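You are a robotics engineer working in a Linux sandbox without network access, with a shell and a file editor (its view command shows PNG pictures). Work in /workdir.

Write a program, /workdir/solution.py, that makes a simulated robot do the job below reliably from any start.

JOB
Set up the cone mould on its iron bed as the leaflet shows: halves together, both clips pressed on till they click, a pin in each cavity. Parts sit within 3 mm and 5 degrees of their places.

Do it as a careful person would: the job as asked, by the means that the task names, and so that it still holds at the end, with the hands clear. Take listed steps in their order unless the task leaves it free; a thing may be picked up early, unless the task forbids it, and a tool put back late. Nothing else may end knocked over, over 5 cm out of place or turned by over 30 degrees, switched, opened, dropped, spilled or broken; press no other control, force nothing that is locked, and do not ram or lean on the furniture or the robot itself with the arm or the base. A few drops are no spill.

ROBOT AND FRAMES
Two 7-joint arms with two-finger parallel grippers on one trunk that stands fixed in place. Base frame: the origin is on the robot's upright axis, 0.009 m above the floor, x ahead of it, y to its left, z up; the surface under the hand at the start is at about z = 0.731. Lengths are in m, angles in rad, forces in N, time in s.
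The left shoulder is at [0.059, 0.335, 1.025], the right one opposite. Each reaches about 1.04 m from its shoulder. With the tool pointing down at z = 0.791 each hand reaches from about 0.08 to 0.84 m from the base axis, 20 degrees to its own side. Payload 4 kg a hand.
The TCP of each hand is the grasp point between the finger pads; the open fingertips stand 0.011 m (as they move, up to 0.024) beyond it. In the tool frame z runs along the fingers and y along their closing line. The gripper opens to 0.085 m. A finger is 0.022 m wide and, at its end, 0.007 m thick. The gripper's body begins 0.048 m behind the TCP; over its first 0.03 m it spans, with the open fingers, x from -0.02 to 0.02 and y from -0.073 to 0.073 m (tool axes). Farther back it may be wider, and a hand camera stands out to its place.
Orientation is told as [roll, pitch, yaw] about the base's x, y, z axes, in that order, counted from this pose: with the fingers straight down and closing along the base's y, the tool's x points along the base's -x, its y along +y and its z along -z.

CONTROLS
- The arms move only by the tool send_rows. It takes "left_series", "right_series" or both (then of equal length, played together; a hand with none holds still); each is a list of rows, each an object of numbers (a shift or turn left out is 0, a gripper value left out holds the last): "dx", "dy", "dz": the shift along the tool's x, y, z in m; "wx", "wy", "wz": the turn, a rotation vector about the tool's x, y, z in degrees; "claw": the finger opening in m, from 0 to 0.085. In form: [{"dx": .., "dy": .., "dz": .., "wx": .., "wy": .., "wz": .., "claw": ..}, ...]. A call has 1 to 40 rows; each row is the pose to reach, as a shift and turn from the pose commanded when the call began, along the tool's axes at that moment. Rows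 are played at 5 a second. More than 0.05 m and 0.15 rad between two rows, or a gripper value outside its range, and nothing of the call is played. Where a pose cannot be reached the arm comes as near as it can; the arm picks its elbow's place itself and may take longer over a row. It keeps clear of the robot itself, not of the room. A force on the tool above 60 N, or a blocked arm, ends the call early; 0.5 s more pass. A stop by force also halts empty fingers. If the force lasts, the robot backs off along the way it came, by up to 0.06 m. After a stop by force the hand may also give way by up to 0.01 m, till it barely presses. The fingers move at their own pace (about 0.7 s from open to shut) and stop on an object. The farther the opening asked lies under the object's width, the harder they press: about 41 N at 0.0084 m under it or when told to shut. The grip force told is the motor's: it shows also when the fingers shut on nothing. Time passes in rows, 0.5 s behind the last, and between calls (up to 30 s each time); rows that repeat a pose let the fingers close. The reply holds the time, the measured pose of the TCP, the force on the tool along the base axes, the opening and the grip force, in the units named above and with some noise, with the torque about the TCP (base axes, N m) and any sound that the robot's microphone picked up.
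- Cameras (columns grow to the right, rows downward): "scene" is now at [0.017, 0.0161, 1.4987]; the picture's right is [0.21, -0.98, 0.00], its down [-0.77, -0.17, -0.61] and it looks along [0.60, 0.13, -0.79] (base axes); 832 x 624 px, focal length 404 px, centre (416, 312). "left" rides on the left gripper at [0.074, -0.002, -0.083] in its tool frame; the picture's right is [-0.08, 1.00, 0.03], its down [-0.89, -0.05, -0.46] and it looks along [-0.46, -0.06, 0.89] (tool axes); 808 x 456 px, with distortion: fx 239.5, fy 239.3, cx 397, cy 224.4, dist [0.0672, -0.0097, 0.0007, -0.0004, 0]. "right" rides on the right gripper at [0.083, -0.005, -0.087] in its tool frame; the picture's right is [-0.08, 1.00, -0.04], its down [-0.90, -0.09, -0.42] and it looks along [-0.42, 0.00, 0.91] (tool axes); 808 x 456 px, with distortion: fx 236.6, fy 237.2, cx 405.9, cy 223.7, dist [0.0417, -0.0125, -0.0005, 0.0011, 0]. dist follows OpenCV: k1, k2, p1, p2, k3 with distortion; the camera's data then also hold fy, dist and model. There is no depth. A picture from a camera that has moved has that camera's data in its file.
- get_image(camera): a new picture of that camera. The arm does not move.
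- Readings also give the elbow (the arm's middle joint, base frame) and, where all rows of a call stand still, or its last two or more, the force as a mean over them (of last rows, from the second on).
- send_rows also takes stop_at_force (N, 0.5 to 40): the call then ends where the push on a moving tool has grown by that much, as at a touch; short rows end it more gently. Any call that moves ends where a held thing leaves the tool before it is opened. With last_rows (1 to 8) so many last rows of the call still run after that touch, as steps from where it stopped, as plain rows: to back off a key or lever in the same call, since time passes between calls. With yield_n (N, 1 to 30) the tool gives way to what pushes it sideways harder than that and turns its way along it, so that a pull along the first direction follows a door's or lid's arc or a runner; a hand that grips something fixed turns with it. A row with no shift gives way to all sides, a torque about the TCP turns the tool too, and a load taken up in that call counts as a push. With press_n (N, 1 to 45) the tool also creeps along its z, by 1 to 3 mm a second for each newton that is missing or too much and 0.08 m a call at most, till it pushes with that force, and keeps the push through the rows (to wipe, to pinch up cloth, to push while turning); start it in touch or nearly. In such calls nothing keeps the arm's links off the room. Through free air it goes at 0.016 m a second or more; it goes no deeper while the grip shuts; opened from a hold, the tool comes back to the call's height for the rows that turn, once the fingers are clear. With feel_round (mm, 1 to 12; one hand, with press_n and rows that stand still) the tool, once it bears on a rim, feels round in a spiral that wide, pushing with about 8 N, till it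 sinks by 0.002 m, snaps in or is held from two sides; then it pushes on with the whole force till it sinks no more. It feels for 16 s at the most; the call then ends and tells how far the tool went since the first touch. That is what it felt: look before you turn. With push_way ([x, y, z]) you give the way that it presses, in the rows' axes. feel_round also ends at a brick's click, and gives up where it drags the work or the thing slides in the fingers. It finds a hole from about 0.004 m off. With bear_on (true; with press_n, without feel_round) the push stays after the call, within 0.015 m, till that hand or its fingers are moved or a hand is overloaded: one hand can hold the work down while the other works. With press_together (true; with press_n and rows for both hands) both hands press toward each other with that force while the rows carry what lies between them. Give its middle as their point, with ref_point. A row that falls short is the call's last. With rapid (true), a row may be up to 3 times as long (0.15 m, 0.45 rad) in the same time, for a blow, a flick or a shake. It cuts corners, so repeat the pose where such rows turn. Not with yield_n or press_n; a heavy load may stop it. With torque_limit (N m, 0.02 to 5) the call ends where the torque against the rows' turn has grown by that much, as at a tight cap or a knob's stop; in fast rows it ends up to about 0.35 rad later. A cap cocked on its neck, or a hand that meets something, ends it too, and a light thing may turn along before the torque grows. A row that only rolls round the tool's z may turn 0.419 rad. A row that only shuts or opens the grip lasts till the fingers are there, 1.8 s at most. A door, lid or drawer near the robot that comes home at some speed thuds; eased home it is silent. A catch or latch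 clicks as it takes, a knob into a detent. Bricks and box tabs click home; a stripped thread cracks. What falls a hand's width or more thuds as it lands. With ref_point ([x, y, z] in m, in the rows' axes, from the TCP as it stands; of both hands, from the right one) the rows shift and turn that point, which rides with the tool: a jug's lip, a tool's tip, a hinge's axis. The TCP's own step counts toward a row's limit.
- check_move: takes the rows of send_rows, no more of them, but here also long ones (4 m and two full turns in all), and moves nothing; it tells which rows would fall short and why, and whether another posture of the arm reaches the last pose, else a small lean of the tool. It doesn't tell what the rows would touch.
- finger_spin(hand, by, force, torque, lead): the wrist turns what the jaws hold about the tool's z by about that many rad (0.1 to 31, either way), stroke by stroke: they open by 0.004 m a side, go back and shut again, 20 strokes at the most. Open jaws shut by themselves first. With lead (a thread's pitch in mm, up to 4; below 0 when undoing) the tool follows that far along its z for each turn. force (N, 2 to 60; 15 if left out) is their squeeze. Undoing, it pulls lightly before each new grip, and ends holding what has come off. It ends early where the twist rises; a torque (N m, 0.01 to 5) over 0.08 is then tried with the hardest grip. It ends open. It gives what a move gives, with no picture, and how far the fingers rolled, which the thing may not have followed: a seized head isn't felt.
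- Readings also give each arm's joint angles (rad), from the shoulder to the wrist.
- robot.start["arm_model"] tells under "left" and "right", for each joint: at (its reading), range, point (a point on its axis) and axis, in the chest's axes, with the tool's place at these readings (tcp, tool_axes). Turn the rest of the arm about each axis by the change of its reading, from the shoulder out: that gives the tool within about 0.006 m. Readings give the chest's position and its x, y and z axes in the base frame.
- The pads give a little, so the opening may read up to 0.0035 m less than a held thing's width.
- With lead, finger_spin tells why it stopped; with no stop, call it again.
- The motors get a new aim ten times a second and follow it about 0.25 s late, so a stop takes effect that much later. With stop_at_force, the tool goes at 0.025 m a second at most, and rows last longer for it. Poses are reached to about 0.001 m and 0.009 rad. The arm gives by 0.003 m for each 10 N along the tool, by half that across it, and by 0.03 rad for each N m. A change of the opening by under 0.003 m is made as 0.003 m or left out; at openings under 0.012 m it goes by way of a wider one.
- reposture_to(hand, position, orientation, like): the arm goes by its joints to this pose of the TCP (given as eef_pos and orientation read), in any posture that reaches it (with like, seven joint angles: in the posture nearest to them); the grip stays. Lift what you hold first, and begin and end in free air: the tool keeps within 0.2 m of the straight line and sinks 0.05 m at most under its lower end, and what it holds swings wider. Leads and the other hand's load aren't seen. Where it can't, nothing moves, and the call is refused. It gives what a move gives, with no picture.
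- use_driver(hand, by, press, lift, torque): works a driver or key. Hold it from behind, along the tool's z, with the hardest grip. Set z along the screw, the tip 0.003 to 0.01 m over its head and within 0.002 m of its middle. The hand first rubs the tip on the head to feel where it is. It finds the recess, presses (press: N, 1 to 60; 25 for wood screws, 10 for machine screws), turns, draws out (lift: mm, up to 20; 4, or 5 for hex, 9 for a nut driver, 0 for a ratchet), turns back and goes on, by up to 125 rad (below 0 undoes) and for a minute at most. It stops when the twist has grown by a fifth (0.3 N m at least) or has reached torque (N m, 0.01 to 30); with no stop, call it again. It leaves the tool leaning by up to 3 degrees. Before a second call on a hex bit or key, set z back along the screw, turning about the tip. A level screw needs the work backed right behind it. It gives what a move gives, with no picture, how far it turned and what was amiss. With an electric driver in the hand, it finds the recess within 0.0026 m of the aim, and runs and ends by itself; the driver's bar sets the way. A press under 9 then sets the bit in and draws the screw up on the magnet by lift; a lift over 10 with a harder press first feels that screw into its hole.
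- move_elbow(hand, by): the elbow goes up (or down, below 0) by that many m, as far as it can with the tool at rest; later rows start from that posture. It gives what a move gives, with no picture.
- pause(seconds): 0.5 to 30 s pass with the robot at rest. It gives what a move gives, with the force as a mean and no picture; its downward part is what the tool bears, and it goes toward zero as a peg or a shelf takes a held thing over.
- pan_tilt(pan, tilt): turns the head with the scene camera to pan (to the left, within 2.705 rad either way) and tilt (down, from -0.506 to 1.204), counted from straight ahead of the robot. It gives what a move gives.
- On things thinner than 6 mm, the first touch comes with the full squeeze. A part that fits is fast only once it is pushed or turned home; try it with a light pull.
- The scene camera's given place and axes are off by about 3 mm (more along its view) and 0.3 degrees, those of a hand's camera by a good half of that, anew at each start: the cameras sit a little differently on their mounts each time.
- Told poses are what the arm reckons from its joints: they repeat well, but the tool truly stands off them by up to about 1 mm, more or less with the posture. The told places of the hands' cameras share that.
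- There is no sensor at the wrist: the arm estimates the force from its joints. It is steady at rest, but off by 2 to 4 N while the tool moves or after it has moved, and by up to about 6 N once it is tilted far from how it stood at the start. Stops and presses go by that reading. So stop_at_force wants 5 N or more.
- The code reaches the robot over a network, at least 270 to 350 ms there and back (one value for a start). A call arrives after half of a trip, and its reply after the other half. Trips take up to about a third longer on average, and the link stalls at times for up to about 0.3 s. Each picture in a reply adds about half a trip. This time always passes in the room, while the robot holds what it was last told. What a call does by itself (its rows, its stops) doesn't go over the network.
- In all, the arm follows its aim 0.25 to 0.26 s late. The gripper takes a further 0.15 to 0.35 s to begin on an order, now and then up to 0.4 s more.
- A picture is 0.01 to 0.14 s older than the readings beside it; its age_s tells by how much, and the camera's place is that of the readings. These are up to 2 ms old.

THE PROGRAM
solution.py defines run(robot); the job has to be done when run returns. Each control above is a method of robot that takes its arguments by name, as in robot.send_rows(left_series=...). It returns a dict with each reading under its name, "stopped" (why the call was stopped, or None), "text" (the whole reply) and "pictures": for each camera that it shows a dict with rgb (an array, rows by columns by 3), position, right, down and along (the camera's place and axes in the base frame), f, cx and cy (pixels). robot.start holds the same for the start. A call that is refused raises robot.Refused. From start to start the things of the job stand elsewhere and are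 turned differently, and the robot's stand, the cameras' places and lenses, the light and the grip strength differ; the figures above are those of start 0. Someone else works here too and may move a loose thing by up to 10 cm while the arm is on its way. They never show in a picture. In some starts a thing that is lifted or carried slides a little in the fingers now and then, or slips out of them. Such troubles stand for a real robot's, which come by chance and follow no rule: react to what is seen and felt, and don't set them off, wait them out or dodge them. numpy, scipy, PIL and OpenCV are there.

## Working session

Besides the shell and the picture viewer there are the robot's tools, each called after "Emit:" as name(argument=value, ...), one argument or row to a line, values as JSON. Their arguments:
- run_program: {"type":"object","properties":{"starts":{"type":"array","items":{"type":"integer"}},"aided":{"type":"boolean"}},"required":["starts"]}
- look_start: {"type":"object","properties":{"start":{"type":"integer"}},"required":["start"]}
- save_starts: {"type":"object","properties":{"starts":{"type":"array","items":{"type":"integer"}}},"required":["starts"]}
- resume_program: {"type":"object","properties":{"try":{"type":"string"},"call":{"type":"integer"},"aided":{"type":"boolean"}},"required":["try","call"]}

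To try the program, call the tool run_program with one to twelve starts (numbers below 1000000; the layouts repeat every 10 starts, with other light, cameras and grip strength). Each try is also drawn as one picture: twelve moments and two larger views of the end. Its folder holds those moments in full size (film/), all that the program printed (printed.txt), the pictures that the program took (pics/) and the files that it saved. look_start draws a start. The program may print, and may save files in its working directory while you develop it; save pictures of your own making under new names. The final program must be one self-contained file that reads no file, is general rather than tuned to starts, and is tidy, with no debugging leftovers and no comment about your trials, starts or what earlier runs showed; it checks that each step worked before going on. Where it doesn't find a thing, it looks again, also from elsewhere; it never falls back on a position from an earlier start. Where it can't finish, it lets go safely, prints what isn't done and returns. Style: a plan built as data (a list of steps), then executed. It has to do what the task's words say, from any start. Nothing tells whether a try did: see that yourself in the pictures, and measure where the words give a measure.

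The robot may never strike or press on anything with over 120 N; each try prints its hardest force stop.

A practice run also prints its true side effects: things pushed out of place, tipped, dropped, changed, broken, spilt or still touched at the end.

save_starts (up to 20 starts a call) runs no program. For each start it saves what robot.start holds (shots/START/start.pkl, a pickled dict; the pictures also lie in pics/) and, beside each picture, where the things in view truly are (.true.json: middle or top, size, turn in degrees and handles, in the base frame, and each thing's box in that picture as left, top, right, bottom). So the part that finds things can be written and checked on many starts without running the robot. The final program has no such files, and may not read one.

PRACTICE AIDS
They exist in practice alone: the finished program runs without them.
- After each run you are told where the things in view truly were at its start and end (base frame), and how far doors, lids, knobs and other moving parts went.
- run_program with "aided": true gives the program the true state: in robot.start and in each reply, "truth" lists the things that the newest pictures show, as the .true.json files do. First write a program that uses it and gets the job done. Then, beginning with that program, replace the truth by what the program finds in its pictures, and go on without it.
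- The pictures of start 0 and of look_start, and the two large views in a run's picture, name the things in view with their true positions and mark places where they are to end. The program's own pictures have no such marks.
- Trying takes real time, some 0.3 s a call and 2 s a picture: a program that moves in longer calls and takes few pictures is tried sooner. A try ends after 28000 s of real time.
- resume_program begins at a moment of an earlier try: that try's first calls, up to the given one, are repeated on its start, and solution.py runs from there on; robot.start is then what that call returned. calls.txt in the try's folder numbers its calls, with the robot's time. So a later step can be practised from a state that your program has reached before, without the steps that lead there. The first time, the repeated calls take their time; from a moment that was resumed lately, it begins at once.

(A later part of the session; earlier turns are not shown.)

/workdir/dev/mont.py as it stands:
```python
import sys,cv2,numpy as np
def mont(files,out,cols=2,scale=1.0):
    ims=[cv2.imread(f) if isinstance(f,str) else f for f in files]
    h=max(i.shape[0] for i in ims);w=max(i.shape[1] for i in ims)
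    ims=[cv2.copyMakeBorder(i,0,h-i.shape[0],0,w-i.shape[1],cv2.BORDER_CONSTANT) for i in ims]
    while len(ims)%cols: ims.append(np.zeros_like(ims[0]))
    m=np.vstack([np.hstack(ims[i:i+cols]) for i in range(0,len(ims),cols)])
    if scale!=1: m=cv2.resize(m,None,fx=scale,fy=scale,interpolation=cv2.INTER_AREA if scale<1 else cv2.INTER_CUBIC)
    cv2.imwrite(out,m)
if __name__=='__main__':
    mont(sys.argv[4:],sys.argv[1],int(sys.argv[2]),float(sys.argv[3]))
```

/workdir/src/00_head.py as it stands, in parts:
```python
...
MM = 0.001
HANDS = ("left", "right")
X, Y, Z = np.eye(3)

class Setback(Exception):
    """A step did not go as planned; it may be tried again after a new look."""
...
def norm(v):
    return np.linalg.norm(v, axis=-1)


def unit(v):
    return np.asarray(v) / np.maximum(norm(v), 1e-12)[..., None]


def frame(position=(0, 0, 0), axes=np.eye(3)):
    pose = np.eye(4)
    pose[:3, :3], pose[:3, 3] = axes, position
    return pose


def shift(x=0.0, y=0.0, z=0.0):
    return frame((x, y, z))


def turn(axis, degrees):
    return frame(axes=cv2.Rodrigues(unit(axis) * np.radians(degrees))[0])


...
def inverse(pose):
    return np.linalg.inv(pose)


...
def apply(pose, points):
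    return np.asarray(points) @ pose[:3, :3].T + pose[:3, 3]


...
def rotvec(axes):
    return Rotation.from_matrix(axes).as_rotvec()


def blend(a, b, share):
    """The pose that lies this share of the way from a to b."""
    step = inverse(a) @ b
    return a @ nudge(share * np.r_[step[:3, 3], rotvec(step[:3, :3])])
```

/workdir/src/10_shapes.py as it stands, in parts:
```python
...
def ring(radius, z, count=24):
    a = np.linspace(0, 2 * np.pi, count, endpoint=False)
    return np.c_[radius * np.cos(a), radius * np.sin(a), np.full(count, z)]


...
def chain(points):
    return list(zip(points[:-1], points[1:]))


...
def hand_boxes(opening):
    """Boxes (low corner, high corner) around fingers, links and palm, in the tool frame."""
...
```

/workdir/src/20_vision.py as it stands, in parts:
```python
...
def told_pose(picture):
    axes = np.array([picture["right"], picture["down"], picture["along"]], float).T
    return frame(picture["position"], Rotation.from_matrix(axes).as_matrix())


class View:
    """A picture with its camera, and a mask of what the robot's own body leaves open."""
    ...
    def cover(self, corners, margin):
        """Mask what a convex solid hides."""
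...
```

View /workdir/pics/a.png

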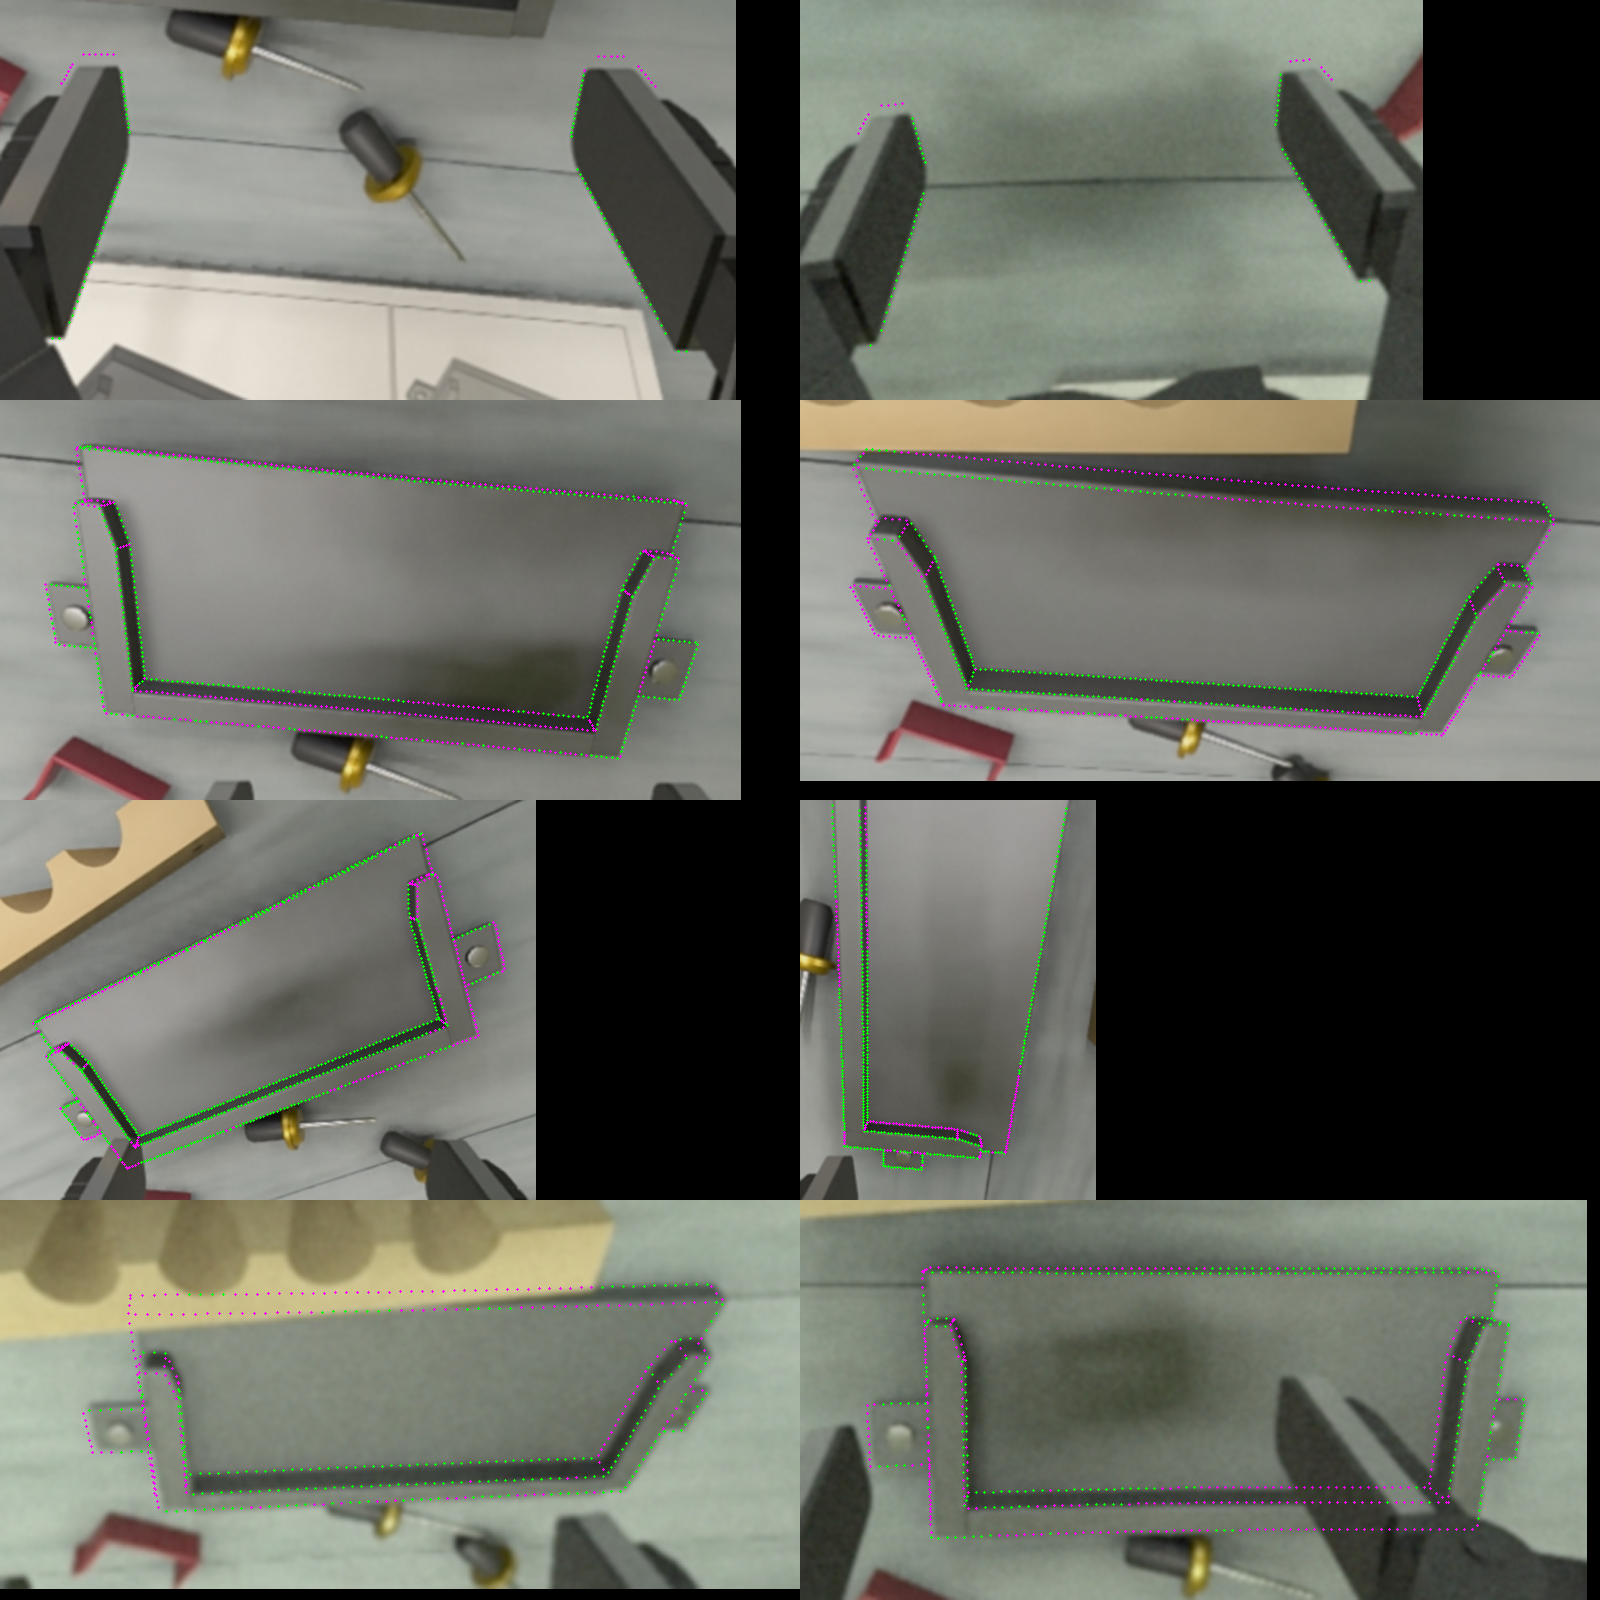

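```bash
cd /workdir; cat > src/30_arm.py <<'E'
# ---------------------------------------------------------------------------------------------
# The robot
# ---------------------------------------------------------------------------------------------

DOWN = frame(axes=np.diag([-1.0, 1.0, -1.0]))
WIDE_OPEN = 0.085


def zyz_angles(axes, bend):
    """Angles of three joints about z, y and z that give these axes; bend is the middle one's sign."""
    return np.stack([np.arctan2(bend * axes[:, 1, 2], bend * axes[:, 0, 2]),
                     bend * np.arccos(np.clip(axes[:, 2, 2], -1, 1)),
                     np.arctan2(bend * axes[:, 2, 1], -bend * axes[:, 2, 0])], 1)


class Arm:
    """Kinematics of one arm. Every method takes a stack of postures or poses."""

    def __init__(self, model, chest):
        self.range = np.array(model["range"])
        self.points = apply(chest, model["point"])
        self.axes = unit(np.array(model["axis"]) @ chest[:3, :3].T)
        self.tool = chest @ frame(model["tcp"], Rotation.from_matrix(np.transpose(model["tool_axes"])).as_matrix())
        self.tool, self.points, self.axes = (a[0] for a in self.forward(-np.array([model["at"]])))
        self.signs = np.sign((self.axes * [Z, Y, Z, Y, Z, Y, Z]).sum(1))
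        self.shoulder = self.points[1]
        self.upper, self.fore, self.hand = norm(np.diff([*self.points[1::2], self.tool[:3, 3]], axis=0))

    def forward(self, joints):
        """Tool poses, and a point on each joint's axis with that axis."""
        moved = np.tile(np.eye(4), (len(joints), 1, 1))
        points, axes = [], []
        for point, axis, by in zip(self.points, self.axes, np.transpose(joints)):
            points.append(moved[:, :3, :3] @ point + moved[:, :3, 3])
            axes.append(moved[:, :3, :3] @ axis)
            spin = np.zeros((4, 4))
            spin[:3, :3] = [[0, -axis[2], axis[1]], [axis[2], 0, -axis[0]], [-axis[1], axis[0], 0]]
            spin[:3, 3] = -spin[:3, :3] @ point
            by = by[:, None, None]
            moved = moved @ (np.eye(4) + np.sin(by) * spin + (1 - np.cos(by)) * (spin @ spin))
        return moved @ self.tool, np.stack(points, 1), np.stack(axes, 1)

    def settle(self, joints, poses, rounds=4):
        """The nearest postures that reach the poses, and whether they do."""
        for last in np.arange(rounds + 1) == rounds:
            tools, points, axes = self.forward(joints)
            error = np.c_[poses[:, :3, 3] - tools[:, :3, 3],
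                          0.3 * rotvec(poses[:, :3, :3] @ tools[:, :3, :3].transpose(0, 2, 1))]
            if last:
                return joints, norm(error) < MM
            rates = np.concatenate([np.cross(axes, tools[:, None, :3, 3] - points), 0.3 * axes], 2)
            pull = np.linalg.solve(rates.transpose(0, 2, 1) @ rates + 1e-4 * np.eye(6), error[..., None])
            joints = joints + np.clip((rates @ pull)[..., 0], -0.5, 0.5)

    def postures(self, poses, swivel, bend):
        """Postures for the poses, with the elbow swung out from upright by swivel and the wrist bent
        one way or the other, and whether each one reaches its pose."""
        wrist = poses[:, :3, 3] - self.hand * poses[:, :3, 2] - self.shoulder
        out, span = unit(wrist), np.clip(norm(wrist), 0.2, self.upper + self.fore - 0.002)
        up = unit(Z - out * out[:, 2:])
        lean = np.radians(swivel)[:, None] * np.sign(self.shoulder[1])
        up = up * np.cos(lean) + np.cross(up, out) * np.sin(lean)
        along = (span ** 2 + self.upper ** 2 - self.fore ** 2) / (2 * span)
        elbow = out * along[:, None] + up * np.sqrt(self.upper ** 2 - along ** 2)[:, None]
        upper, fore, hinge = unit(elbow), unit(out * span[:, None] - elbow), np.cross(up, out)
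        upper_axes, fore_axes = (np.stack([np.cross(hinge, v), hinge, v], 2) for v in (upper, fore))
        ahead = np.where(upper[:, 0] > -0.6 * np.abs(upper[:, 1]), 1, -1)
        at_wrist = fore_axes.transpose(0, 2, 1) @ poses[:, :3, :3] @ self.tool[:3, :3].T
        joints = np.c_[zyz_angles(upper_axes, ahead), np.arccos((upper * fore).sum(1)), zyz_angles(at_wrist, bend)]
        return self.settle(joints * self.signs, poses)

    def room(self, joints):
        """How far each posture stays from the joints' ends."""
        return np.minimum(joints - self.range[:, 0], self.range[:, 1] - joints).min(-1)

    def balls(self, joints):
        """Centres and radii of balls that enclose the links, down to the gripper's body."""
        tools, points, _ = self.forward(joints)
        knots = [points[:, 1], points[:, 3], points[:, 5], tools[:, :3, 3] - 0.125 * tools[:, :3, 2]]
        centres, radii = [], []
        for (a, b), count, ends in zip(chain(knots), (9, 8, 7), ((0.06, 0.07), (0.07, 0.055), (0.055, 0.044))):
            centres.append(np.linspace(a, b, count, axis=1))
            radii.append(np.linspace(*ends, count))
        return np.concatenate(centres, 1), np.concatenate(radii)


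class Body:
    """The robot's controls in terms of poses, and its pictures with its own body masked out."""

    def __init__(self, robot):
        self.robot, self.state = robot, dict(robot.start)
        chest = frame(self.state["chest position"], np.transpose(self.state["chest axes"]))
        self.arms = {hand: Arm(self.state["arm_model"][hand], chest) for hand in HANDS}
        self.aims = {hand: self.pose(hand) for hand in HANDS}
        self.mounts = {hand: inverse(self.pose(hand)) @ told_pose(self.state["pictures"][hand]) for hand in HANDS}
        self.fixes = {camera: np.eye(4) for camera in (*HANDS, "scene")}
        self.unsure = set()

    def pose(self, hand):
        axes = Rotation.from_euler("xyz", self.state[hand + "_orientation"]).as_matrix()
        return frame(self.state[hand + "_eef_pos"], axes) @ DOWN

    def joints(self, hand):
        return np.array(self.state[hand + "_joint angles"])

    def opening(self, hand):
        return float(np.clip(self.state[hand + "_width"], 0, 0.086))

    def force(self, hand):
        return np.array(self.state[hand + "_contact_force"])

    def call(self, control, **arguments):
        try:
            reply = getattr(self.robot, control)(**arguments)
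        except self.robot.Refused as refusal:
            raise Setback(f"{control} was refused: {refusal}") from refusal
        self.state.update(reply)
        return reply

    def rows(self, hand, poses, opening=None):
        rows = []
        for pose in poses:
            step = inverse(self.aims[hand]) @ pose
            values = np.r_[step[:3, 3], np.degrees(rotvec(step[:3, :3]))].tolist()
            rows.append(dict(zip(("dx", "dy", "dz", "wx", "wy", "wz"), values)))
            if opening is not None:
                rows[-1]["claw"] = float(np.clip(opening, 0, WIDE_OPEN))
        return rows

    def glide(self, hand, *goals, stride=0.03, opening=None, dwell=1, **options):
        """Move straight from goal to goal. Returns why the move was stopped, if it was."""
        poses = []
        for a, b in chain([self.aims[hand], *goals]):
            step = inverse(a) @ b
            count = int(max(norm(step[:3, 3]) / stride, norm(rotvec(step[:3, :3])) / 0.13)) + 1
            poses += [blend(a, b, (i + 1) / count) for i in range(count)]
        poses += poses[-1:] * dwell
        for first in range(0, len(poses), 40):
            batch = poses[first:first + 40]
            stopped = self.call("send_rows", **{hand + "_series": self.rows(hand, batch, opening)}, **options)["stopped"]
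            self.aims[hand] = batch[-1]
            at_ease = norm(self.force(hand)) < 7
            astray = at_ease and norm((batch[-1] - self.pose(hand))[:3, 3]) > 6 * MM
            if stopped or astray or (at_ease and hand in self.unsure):
                self.aims[hand] = self.pose(hand)
                self.unsure.discard(hand)
            if stopped:
                self.unsure.add(hand)
                return stopped
        return None

    def jaws(self, hand, opening):
        """Set the jaws and return the opening that they come to."""
        self.glide(hand, self.aims[hand], opening=opening, dwell=2)
        return self.opening(hand)

    def swing(self, hand, joints):
        """Go to a posture by the joints."""
        pose = self.arms[hand].forward([joints])[0][0]
        angles = Rotation.from_matrix((pose @ DOWN)[:3, :3]).as_euler("xyz")
        stopped = self.call("reposture_to", hand=hand, position=pose[:3, 3].tolist(), orientation=angles.tolist(),
                            like=np.asarray(joints).tolist())["stopped"]
        self.aims[hand] = self.pose(hand) if stopped else pose
        (self.unsure.add if stopped else self.unsure.discard)(hand)
        return stopped

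    def camera_box(self, hand):
        """Corners of a box around the hand's camera and its bracket, in the tool frame."""
        x, y, z = self.mounts[hand][:3, 3]
        return np.array([(0.03, y - 0.052, z - 0.04), (x + 0.024, y + 0.052, z + 0.01)])

    def look(self, camera):
        return self.view(camera, self.call("get_image", camera=camera)["pictures"][camera])

    def view(self, camera, picture):
        view = View(camera, picture, self.fixes[camera])
        ball = unit(np.vstack([ring(1, z, 12) for z in (-2, -0.6, 0, 0.6, 2)]))
        for hand in HANDS:
            boxes = list(hand_boxes(self.opening(hand)))
            centres, radii = self.arms[hand].balls([self.joints(hand)])
            links = [centre + 1.25 * radius * ball for centre, radius in zip(centres[0], radii)]
            if hand == camera:
                links = links[:-8]
            else:
                boxes.append(self.camera_box(hand))
            for low, high in boxes:
                view.cover(apply(self.pose(hand), box(*np.linspace(low, high, 3).T)), 5 if hand == camera else 4)
            for a, b in chain(links):
                view.cover(np.vstack([a, b]), 2)
        return view


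E
sed -i 's/^X, Y, Z = np.eye(3)$/X, Y, Z = np.eye(3)\nPIXEL_ORIGIN = 0.5/' src/00_head.py
cat > dev/trace.py <<'E'
import pickle,time
np.set_printoptions(precision=3,suppress=True,linewidth=200)
_call=Body.call; _n=[0]
def call(self,control,**a):
    t=time.time()
    try: r=_call(self,control,**a)
    except Setback as e:
        print('   REFUSED',e); raise
    _n[0]+=1
    h=a.get('hand') or ('left' if 'left_series' in a else 'right' if 'right_series' in a else None)
    if control=='get_image':
        st={k:v for k,v in self.state.items() if k not in('pictures',)}
        pic=dict(r['pictures'][a['camera']]); pic['rgb']=cv2.imencode('.png',np.asarray(pic['rgb']))[1]
        pickle.dump((_n[0],a['camera'],pic,st,dict(self.fixes)),open('shots.pkl','ab'))
        print('   #%d image %s'%(_n[0],a['camera']))
    elif h and control!='check_move':
        rows=a.get(h+'_series')
        extra=[l for l in r['text'].split('\n') if not l.startswith(('left_','right_','time','chest','head','left joints','right joints'))]
        print('   #%d %.1f %s %s'%(_n[0],r['time'],control[:4],h[0]),len(rows) if rows else '',r[h+'_eef_pos'],r[h+'_orientation'],'F',r[h+'_contact_force'],'w',r[h+'_width'],*(['q',r[h+'_joint angles'],'dq',np.array(r[h+'_joint angles'])-a['like']] if 'like' in a else []),{k:v for k,v in a.items() if k not in('hand','position','orientation','like') and 'series' not in k} or '',*extra)
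    else: print('   #%d'%_n[0],control,r['text'][:200].replace('\n',' '))
    return r
Body.call=call
E
cat > dev/build.sh <<'E'
#!/bin/bash
cd /workdir
if [ "$1" = final ]; then cat src/*.py > solution.py; else cat src/*.py dev/trace.py "$@" > solution.py; fi
python3 -m py_compile solution.py && wc -l solution.py
E
chmod +x dev/build.sh
cat > dev/x1.py <<'E'
def ik(b,h,T,sw=15,bend=1):
    q,ok=b.arms[h].postures(T[None],np.array([sw]),np.array([bend])); print('ik',ok,b.arms[h].room(q)); return q[0]
def run(robot):
    b=Body(robot)
    pickle.dump({k:v for k,v in robot.start.items()},open('start.pkl','wb'))
    P=lambda x,y,z,yaw,tilt:shift(x,y,z)@turn(Z,yaw)@turn(Y,tilt)@DOWN
    b.swing('left',ik(b,'left',P(.33,.31,1.08,150,10),5))
    b.swing('right',ik(b,'right',P(.33,-.42,1.08,-150,10)))
    cv2.imwrite('mask0.png',(lambda v:v.image[...,::-1]*(0.5+0.5*v.open[...,None]))(b.look('scene')))
    def sim(T):
        q=b.joints('left')[None];a=b.aims['left']
        for s in np.linspace(0,1,30): q,ok=b.arms['left'].settle(q,blend(a,T,s)[None],2)
        b.glide('left',T); print('sim',q[0],'real',b.joints('left'),'elbow',b.arms['left'].forward(q)[1][0,3],b.state['left_elbow'],'fk err',(b.arms['left'].forward([b.joints('left')])[0][0]-b.pose('left'))[:3,3]*1e3)
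    sim(P(.55,.25,1.03,180,20)); sim(P(.65,0,1.03,180,20))
    cv2.imwrite('mask1.png',(lambda v:v.image[...,::-1]*(0.5+0.5*v.open[...,None]))(b.look('left')))
    sim(P(.5,0.1,.85,90,50)); sim(P(.5,0.1,.85,90,-45)); sim(P(.5,0.1,.9,180,0)); sim(P(.7,0.1,.85,170,55))
    for sw,bend in((0,-1),(20,-1),(-20,-1)): b.swing('left',ik(b,'left',P(.7,0.1,.85,170,55),sw,bend))
    b.swing('left',ik(b,'left',P(.5,0.1,.85,100,50),0,1))
    for bend in(-1,1):
        try: b.swing('left',ik(b,'left',P(.5,0.1,.85,100,50),0,bend))
        except Setback: pass
    b.swing('left',ik(b,'left',P(.45,0.1,.80,90,0),0,1))
    b.swing('left',ik(b,'left',P(.45,0.1,.765,90,0),0,1))
    for d in (.0005,.001,.0015,.002,.001,0): b.glide('left',P(.45+d,0.1+d,.765+d,90,0))
    b.glide('left',P(.45,0.1,.78,90,0))
    b.jaws('left',0.03); b.jaws('left',0)
    b.glide('left',P(.45,0.1,.74,90,0),stride=.003,stop_at_force=6)
    b.glide('left',b.aims['left'])
    b.glide('left',P(.45,0.1,.77,90,0)); b.glide('left',P(.45,0.1,.77,90,0))
    b.glide('left',P(.45,0.1,.73,90,0),stride=.002,stop_at_force=30)
    b.glide('left',b.aims['left'])
    b.glide('left',P(.45,0.1,.77,90,0)); b.glide('left',P(.45,0.1,.77,90,0))
    b.swing('left',ik(b,'left',P(.5,0.1,.85,180,0),0,1))
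    b.swing('right',ik(b,'right',P(.5,-0.1,.88,-90,100),20,1)); b.look('right')
    b.jaws('left',0.03)
    b.swing('left',ik(b,'left',P(.5,0.1,.85,90,0),0,1)); b.look('right')
E
dev/build.sh dev/x1.py
```

```text
674 solution.py
```

Emit:
run_program(
  starts=[15],
)

```text
start 15: the program crashed; ended at 114 s after 37 calls; force stops 0; side effects: none; picture: runs/004_start15/film.png
truly, at the start (base frame, m): dark mould half middle [0.633, 0.272, 0.754], turned -31.0 degrees; pale mould half middle [0.515, -0.151, 0.754], turned 89.0 degrees; piercing pin middle [0.67, -0.1, 0.746], turned -15.0 degrees; piercing pin middle [0.733, -0.048, 0.746], turned -51.0 degrees; piercing pin middle [0.827, 0.187, 0.746], turned -128.0 degrees; piercing pin middle [0.423, -0.069, 0.746], turned -53.0 degrees; red spring clip middle [0.688, -0.221, 0.739], turned 145.0 degrees; red spring clip middle [0.606, -0.335, 0.739], turned -82.0 degrees; ring burr middle [0.469, -0.508, 0.743], turned -100.0 degrees; mould leaflet middle [0.883, -0.16, 0.864], turned -96.0 degrees; burr spindle middle [0.639, -0.541, 0.807], turned -96.0 degrees
truly, at the end (base frame, m): dark mould half middle [0.633, 0.272, 0.754], turned -31.0 degrees; pale mould half middle [0.515, -0.151, 0.754], turned 89.0 degrees; piercing pin middle [0.67, -0.1, 0.746], turned -15.0 degrees; piercing pin middle [0.733, -0.048, 0.746], turned -51.0 degrees; piercing pin middle [0.827, 0.187, 0.746], turned -128.0 degrees; piercing pin middle [0.423, -0.069, 0.746], turned -53.0 degrees; red spring clip middle [0.688, -0.221, 0.739], turned 145.0 degrees; red spring clip middle [0.606, -0.335, 0.739], turned -82.0 degrees; ring burr middle [0.469, -0.508, 0.743], turned -100.0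 degrees; burr spindle middle [0.639, -0.541, 0.807], turned -96.0 degrees; powder drawer middle [0.498, -0.654, 0.747], turned -83.0 degrees
2 104.9 send l 22 [0.4494, 0.1, 0.7548] [0.0, 0.0, 1.572] F [-0.4, -0.1, 1.8] w 0.0 {'stop_at_force': 30} stops so far: 1 stopped in row 17 (left hand): the force on the tool changed by as much as was asked; the commanded pose now lies on the row's line, as far along as the tool got
   #33 106.1 send l 2 [0.4496, 0.1001, 0.7548] [-0.002, 0.0, 1.572] F [0.0, -0.3, 0.6] w 0.0  stops so far: 1
   #34 107.3 send l 2 [0.4503, 0.0998, 0.77] [0.005, 0.0, 1.573] F [-1.5, 0.5, -2.4] w 0.0  stops so far: 1
   #35 108.5 send l 2 [0.4503, 0.0997, 0.7699] [0.005, 0.0, 1.573] F [-1.5, 0.6, -2.4] w 0.0  stops so far: 1
ik [ True] [0.918]
   #36 113.9 repo l  [0.5001, 0.1001, 0.8501] [0.0, 0.0, 3.14] F [0.7, 0.2, -2.5] w 0.0 q [0.485, 0.648, 0.01, 1.614, -0.009, 0.878, -0.469] dq [ 0.006 -0.002  0.011  0.002 -0.009 -0.002  0.01 ]  stops so far: 1
ik [ True] [0.111]
   REFUSED reposture_to was refused: it found no way there; nothing moved
Traceback (most recent call last):
  File "solution.py", line 538, in call
    reply = getattr(self.robot, control)(**arguments)
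Refused: it found no way there; nothing moved

The above exception was the direct cause of the following exception:

Traceback (most recent call last):
  File "solution.py", line 672, in run
    b.swing('right',ik(b,'right',P(.5,-0.1,.88,-90,100),20,1)); b.look('right')
    ~~~~~~~^^^^^^^^^^^^^^^^^^^^^^^^^^^^^^^^^^^^^^^^^^^^^^^^^^^
  File "solution.py", line 585, in swing
    stopped = self.call("reposture_to", hand=hand, position=pose[:3, 3].tolist(), orientation=angles.tolist(),
              ~~~~~~~~~^^^^^^^^^^^^^^^^^^^^^^^^^^^^^^^^^^^^^^^^^^^^^^^^^^^^^^^^^^^^^^^^^^^^^^^^^^^^^^^^^^^^^^^
  File "solution.py", line 622, in call
    try: r=_call(self,control,**a)
           ~~~~~^^^^^^^^^^^^^^^^^^
  File "solution.py", line 540, in call
    raise Setback(f"{control} was refused: {refusal}") from refusal
<run_path>.Setback: reposture_to was refused: it found no way there; nothing moved
```

```bash
cd /workdir; head -52 runs/004_start15/printed.txt | cut -c1-290; python3 dev/mont.py pics/a.png 2 0.8 runs/004_start15/mask?.png
```

```text
ik [ True] [0.581]
   #1 7.0 repo l  [0.3303, 0.3101, 1.0796] [-0.002, 0.175, 2.615] F [0.9, -0.5, -0.1] w 0.0851 q [0.253, -0.22, 0.22, 1.95, -0.035, 1.251, 0.501] dq [-0.022  0.001 -0.016  0.    -0.004 -0.001  0.01 ] 
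ik [ True] [0.622]
   #2 12.9 repo r  [0.3296, -0.4198, 1.0798] [0.0, 0.173, -2.621] F [0.1, -0.5, 1.9] w 0.0851 q [0.447, -0.229, 0.737, 1.908, 0.03, 1.283, 0.799] dq [-0.044  0.007 -0.031 -0.    -0.011  0.001  0.012] 
   #3 image scene
[ WARN:0@7.916] global loadsave.cpp:1063 imwrite_ Unsupported depth image for selected encoder is fallbacked to CV_8U.
   #4 16.1 send l 9 [0.5503, 0.2499, 1.0297] [0.003, 0.349, 3.142] F [-0.4, 1.7, -0.5] w 0.0851 
sim [ 0.339  0.236  0.172  1.705  0.027  0.861 -0.192] real [ 0.323  0.236  0.155  1.707  0.028  0.859 -0.192] elbow [0.155 0.302 1.434] [0.1562, 0.3042, 1.434] fk err [-0.93   0.113 -0.722]
   #5 19.0 send l 10 [0.6499, 0.0004, 1.0298] [0.0, 0.349, 3.142] F [0.1, 0.9, -2.2] w 0.0851 
sim [ 0.659  0.704  0.145  0.947  0.096  1.2   -0.584] real [ 0.654  0.702  0.136  0.949  0.101  1.199 -0.586] elbow [0.279 0.167 1.345] [0.2799, 0.168, 1.345] fk err [-0.035  0.079  0.626]
   #6 image left
   #7 22.5 send l 14 [0.5432, 0.07, 0.9033] [0.094, 0.721, 2.08] F [-0.9, -2.5, 0.0] w 0.0851  the left upper arm leant on something, up to 31 N stops so far: 1 stopped in row 11 (left hand): the arm was blocked (upper arm on something outside); the commanded pose is now the measured one
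sim [-0.66   1.151 -1.112  1.859  0.186  0.486  1.388] real [-0.442  0.784 -0.942  1.902  0.035  0.269  0.874] elbow [0.356 0.571 1.202] [0.3221, 0.4632, 1.326] fk err [-0.158  0.607 -0.374]
   #8 26.1 send l 14 [0.5006, 0.1017, 0.8501] [0.005, -0.785, 1.574] F [0.3, 1.0, -1.2] w 0.0851  the left upper arm leant on something, up to 15 N stops so far: 1
sim [ 0.703  1.056 -0.205  1.088  0.657  1.676  0.547] real [ 0.702  1.058 -0.199  1.084  0.651  1.679  0.552] elbow [0.342 0.098 1.233] [0.343, 0.098, 1.2329] fk err [-0.283 -0.012 -0.373]
   #9 30.0 send l 15 [0.5, 0.1002, 0.8999] [0.0, -0.002, 3.142] F [-1.5, 1.3, -0.8] w 0.0851  stops so far: 1
sim [ 0.426  0.584 -0.084  1.55   0.055  1.011 -0.525] real [ 0.429  0.583 -0.075  1.55   0.049  1.011 -0.518] elbow [0.273 0.239 1.376] [0.273, 0.2382, 1.3758] fk err [0.428 1.172 0.153]
   #10 32.7 send l 9 [0.6997, 0.0994, 0.8496] [0.007, 0.96, 2.967] F [-0.3, -1.4, -1.9] w 0.0851  stops so far: 1
sim [ 0.875  0.902  0.654  1.93   0.19  -0.504 -0.715] real [ 0.827  0.881  0.583  1.93   0.127 -0.504 -0.613] elbow [0.278 0.079 1.283] [0.2861, 0.0939, 1.2899] fk err [0.463 0.745 0.3  ]
ik [ True] [0.618]
   #11 36.0 repo l  [0.7003, 0.0998, 0.8499] [0.007, 0.96, 2.969] F [1.1, 0.2, -2.8] w 0.0851 q [0.445, 0.81, 0.01, 1.915, -0.391, -0.562, 0.176] dq [ 0.008 -0.001  0.017  0.002  0.029  0.004 -0.033]  stops so far: 1
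ik [ True] [0.63]
   #12 38.3 repo l  [0.7001, 0.0999, 0.8501] [0.003, 0.96, 2.967] F [0.0, -1.3, -2.0] w 0.0851 q [0.159, 0.867, -0.417, 1.902, -0.621, -0.709, 0.616] dq [ 0.028 -0.013  0.048  0.001  0.02   0.023 -0.046]  stops so far: 1
ik [ True] [0.606]
   #13 42.1 repo l  [0.6999, 0.1002, 0.8507] [0.0, 0.958, 2.964] F [1.3, -2.1, -2.8] w 0.0851 q [0.731, 0.843, 0.435, 1.927, -0.03, -0.494, -0.379] dq [-0.022 -0.008 -0.026  0.002 -0.013 -0.002  0.033]  stops so far: 1
ik [ True] [0.423]
   #14 51.8 repo l  [0.4999, 0.0999, 0.8505] [0.007, 0.873, 1.747] F [-0.9, -2.1, -1.5] w 0.0851 q [-0.024, 0.726, -0.019, 2.021, -1.386, 0.864, 2.616] dq [-0.017  0.    -0.025 -0.005  0.017 -0.013 -0.016]  stops so far: 1
ik [ True] [0.507]
   #15 63.2 repo l  [0.4997, 0.1003, 0.8501] [-0.009, 0.869, 1.739] F [1.4, -0.2, -0.2] w 0.0851 q [-0.023, 0.723, -0.017, 2.028, 1.744, -0.859, -0.51] dq [-0.016 -0.002 -0.023  0.004  0.004  0.019  0.003]  stops so far: 1
ik [ True] [0.423]
   #16 74.4 repo l  [0.4998, 0.1005, 0.8496] [-0.003, 0.869, 1.738] F [-0.6, -1.3, -1.7] w 0.0851 q [-0.028, 0.726, -0.024, 2.025, -1.389, 0.857, 2.627] dq [-0.021  0.    -0.03  -0.001  0.014 -0.02  -0.005]  stops so far: 1
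ik [ True] [0.718]
   #17 80.0 repo l  [0.45, 0.1001, 0.7998] [-0.002, 0.0, 1.572] F [-1.1, -0.1, -0.5] w 0.0851 q [0.525, 0.661, -0.005, 1.815, 0.007, 0.663, 1.033] dq [-0.004 -0.001 -0.004  0.002  0.006 -0.003 -0.007]  stops so far: 1
ik [ True] [0.699]
   #18 81.3 repo l  [0.4502, 0.1, 0.7649] [-0.002, 0.0, 1.572] F [-0.6, -0.3, 1.1] w 0.0851 q [0.524, 0.731, -0.009, 1.833, 0.012, 0.576, 1.028] dq [-0.005 -0.001 -0.007  0.002  0.01  -0.002 -0.012]  stops so far: 1
   #19 82.5 send l 2 [0.4504, 0.1005, 0.7655] [-0.002, 0.0, 1.572] F [-0.4, 0.2, -0.5] w 0.0851  stops so far: 1
   #20 83.7 send l 2 [0.4509, 0.1009, 0.7656] [-0.002, 0.0, 1.572] F [-0.3, 0.4, -0.5] w 0.0851  stops so far: 1
   #21 85.0 send l 2 [0.4519, 0.1019, 0.7667] [-0.002, 0.0, 1.572] F [-0.3, 0.1, -0.8] w 0.0851  stops so far: 1
   #22 86.2 send l 2 [0.4518, 0.1019, 0.7666] [-0.002, 0.0, 1.572] F [-0.2, 0.1, -0.8] w 0.0851  stops so far: 1
   #23 87.4 send l 2 [0.4507, 0.1008, 0.7666] [-0.002, 0.0, 1.572] F [0.4, 0.4, -0.5] w 0.0851  stops so far: 1
   #24 88.6 send l 2 [0.4497, 0.0998, 0.7647] [-0.002, 0.0, 1.572] F [0.6, -0.2, 0.7] w 0.0851  stops so far: 1
   #25 89.8 send l 2 [0.4501, 0.1002, 0.7796] [-0.002, 0.0, 1.572] F [-0.7, 0.3, -1.5] w 0.0851  stops so far: 1
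   #26 92.1 send l 3 [0.4499, 0.1003, 0.7797] [-0.002, 0.0, 1.572] F [-0.7, 0.3, -1.6] w 0.0304  stops so far: 1
   #27 94.1 send l 3 [0.4499, 0.1003, 0.7797] [-0.002, 0.0, 1.572] F [-0.7, 0.3, -1.6] w 0.0  stops so far: 1
   #28 97.1 send l 15 [0.4497, 0.1002, 0.7547] [0.0, 0.0, 1.572] F [-1.1, -1.9, 1.1] w 0.0 {'stop_at_force': 6} stops so far: 1 stopped in row 11 (left hand): the force on the tool changed by as much as was asked; the commanded pose now lies on the row's line, as far along as the tool got
   #29 98.3 send l 2 [0.45, 0.1, 0.7547] [-0.002, 0.0, 1.572] F [-1.0, -2.2, 0.4] w 0.0  stops so far: 1
   #30 99.5 send l 2 [0.4504, 0.0997, 0.7704] [-0.002, 0.0, 1.572] F [-1.0, -1.5, -1.1] w 0.0  stops so far: 1
   #31 100.7 send l 2 [0.4501, 0.1001, 0.7699] [-0.002, 0.0, 1.572] F [-1.0, -1.5, -1.1] w 0.0  stops so far: 1
   #32 104.9 send l 22 [0.4494, 0.1, 0.7548] [0.0, 0.0, 1.572] F [-0.4, -0.1, 1.8] w 0.0 {'stop_at_force': 30} stops so far: 1 stopped in row 17 (left hand): the force on the tool changed by as much as was asked; the commanded pose now lies on the row's line, as far along as the tool got
   #33 106.1 send l 2 [0.4496, 0.1001, 0.7548] [-0.002, 0.0, 1.572] F [0.0, -0.3, 0.6] w 0.0  stops so far: 1
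   #34 107.3 send l 2 [0.4503, 0.0998, 0.77] [0.005, 0.0, 1.573] F [-1.5, 0.5, -2.4] w 0.0  stops so far: 1
   #35 108.5 send l 2 [0.4503, 0.0997, 0.7699] [0.005, 0.0, 1.573] F [-1.5, 0.6, -2.4] w 0.0  stops so far: 1
```

View /workdir/pics/a.png

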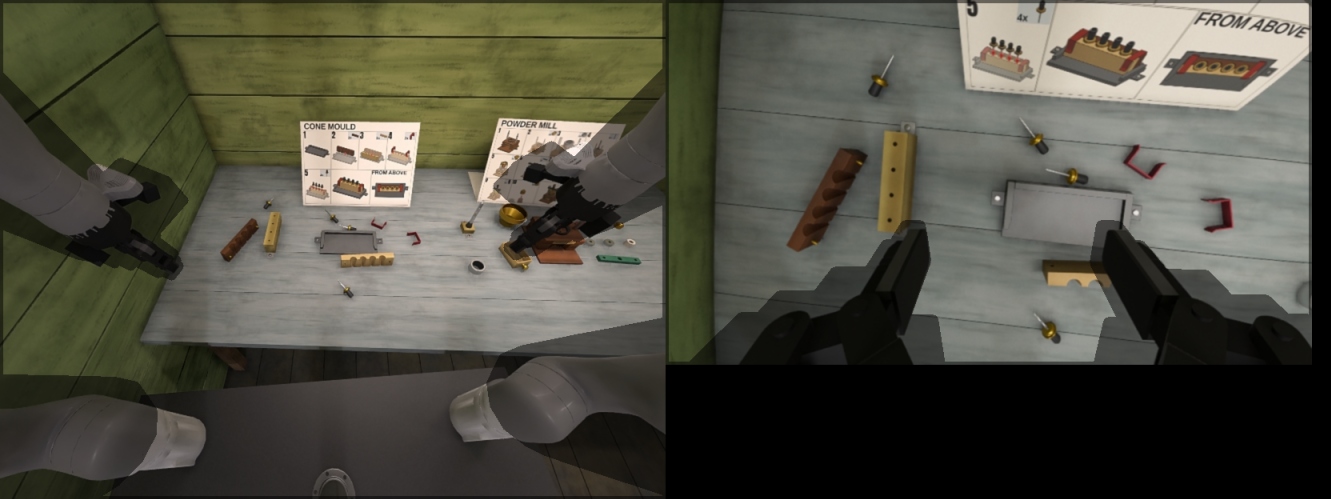

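View /workdir/runs/004_start15/film.png

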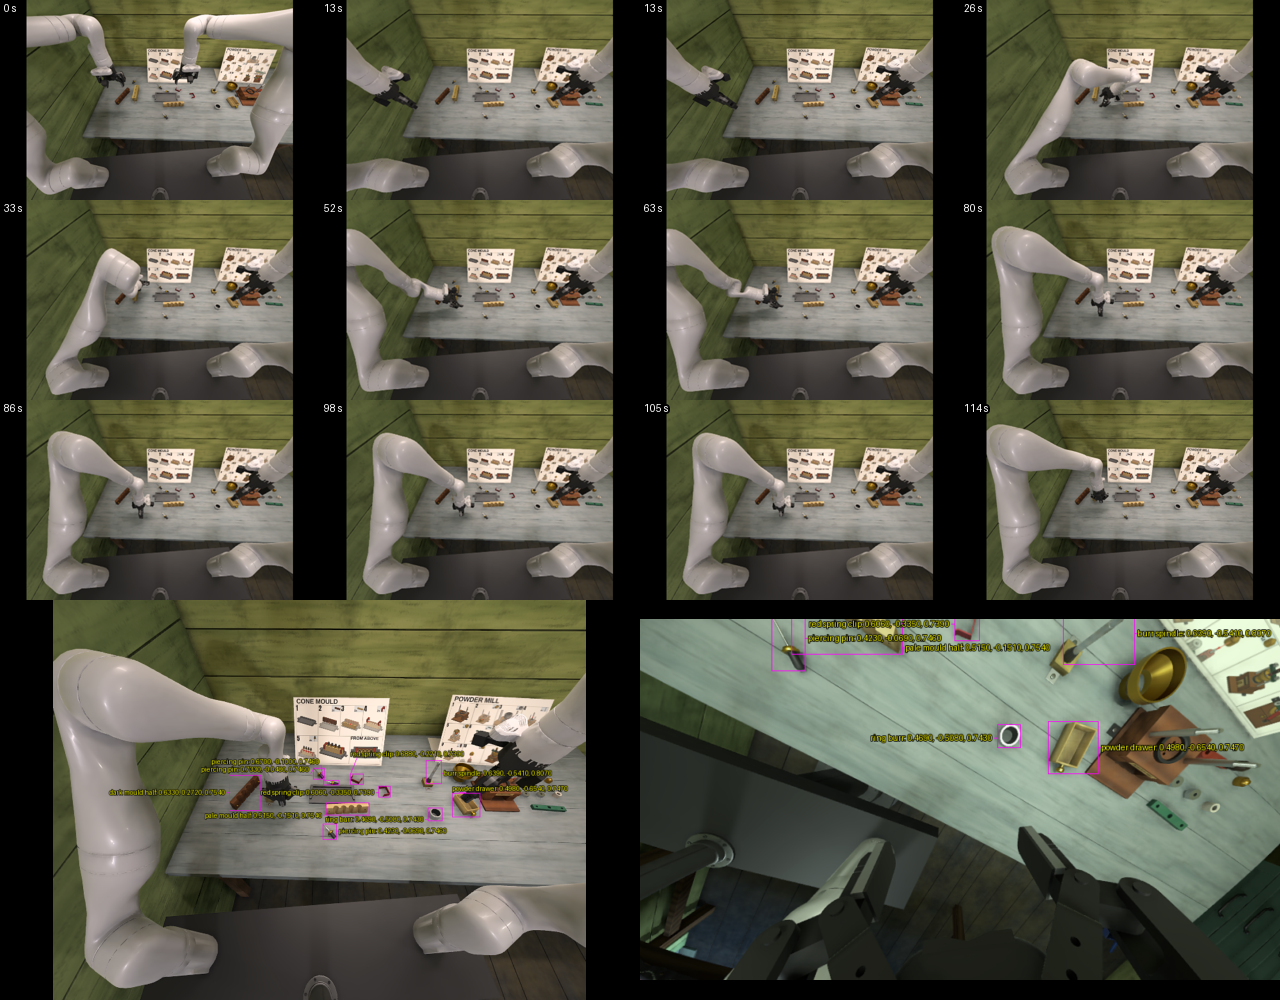

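```bash
cd /workdir; cat > dev/x2.py <<'E'
def ik(b,h,T,sw=15,bend=1):
    q,ok=b.arms[h].postures(T[None],np.array([sw]),np.array([bend])); return q[0]
def run(robot):
    import sys
    out=sys.stdout; sys.stdout=open('log.txt','w')
    b=Body(robot)
    pickle.dump({k:v for k,v in robot.start.items()},open('start.pkl','wb'))
    P=lambda x,y,z,yaw,tilt:shift(x,y,z)@turn(Z,yaw)@turn(Y,tilt)@DOWN
    b.swing('left',ik(b,'left',P(.33,.31,1.08,150,10),5))
    b.swing('right',ik(b,'right',P(.33,-.42,1.08,-150,10)))
    b.look('scene')
    for h,spots in (('left',[(.45,.28),(.74,.30),(.68,.03)]),('right',[(.48,-.38),(.72,-.25),(.42,-.06)])):
        home=b.aims[h]
        for x,y in spots:
            b.glide(h,P(x,y,1.04,180,25),stride=0.045); b.look(h)
        if h=='left': b.glide(h,home,stride=0.045)
    sys.stdout.close(); sys.stdout=out
E
dev/build.sh dev/x2.py; df -h /workdir | tail -1
```

```text
655 solution.py
/dev/vda        252G  1.5G   80G   2% /
```

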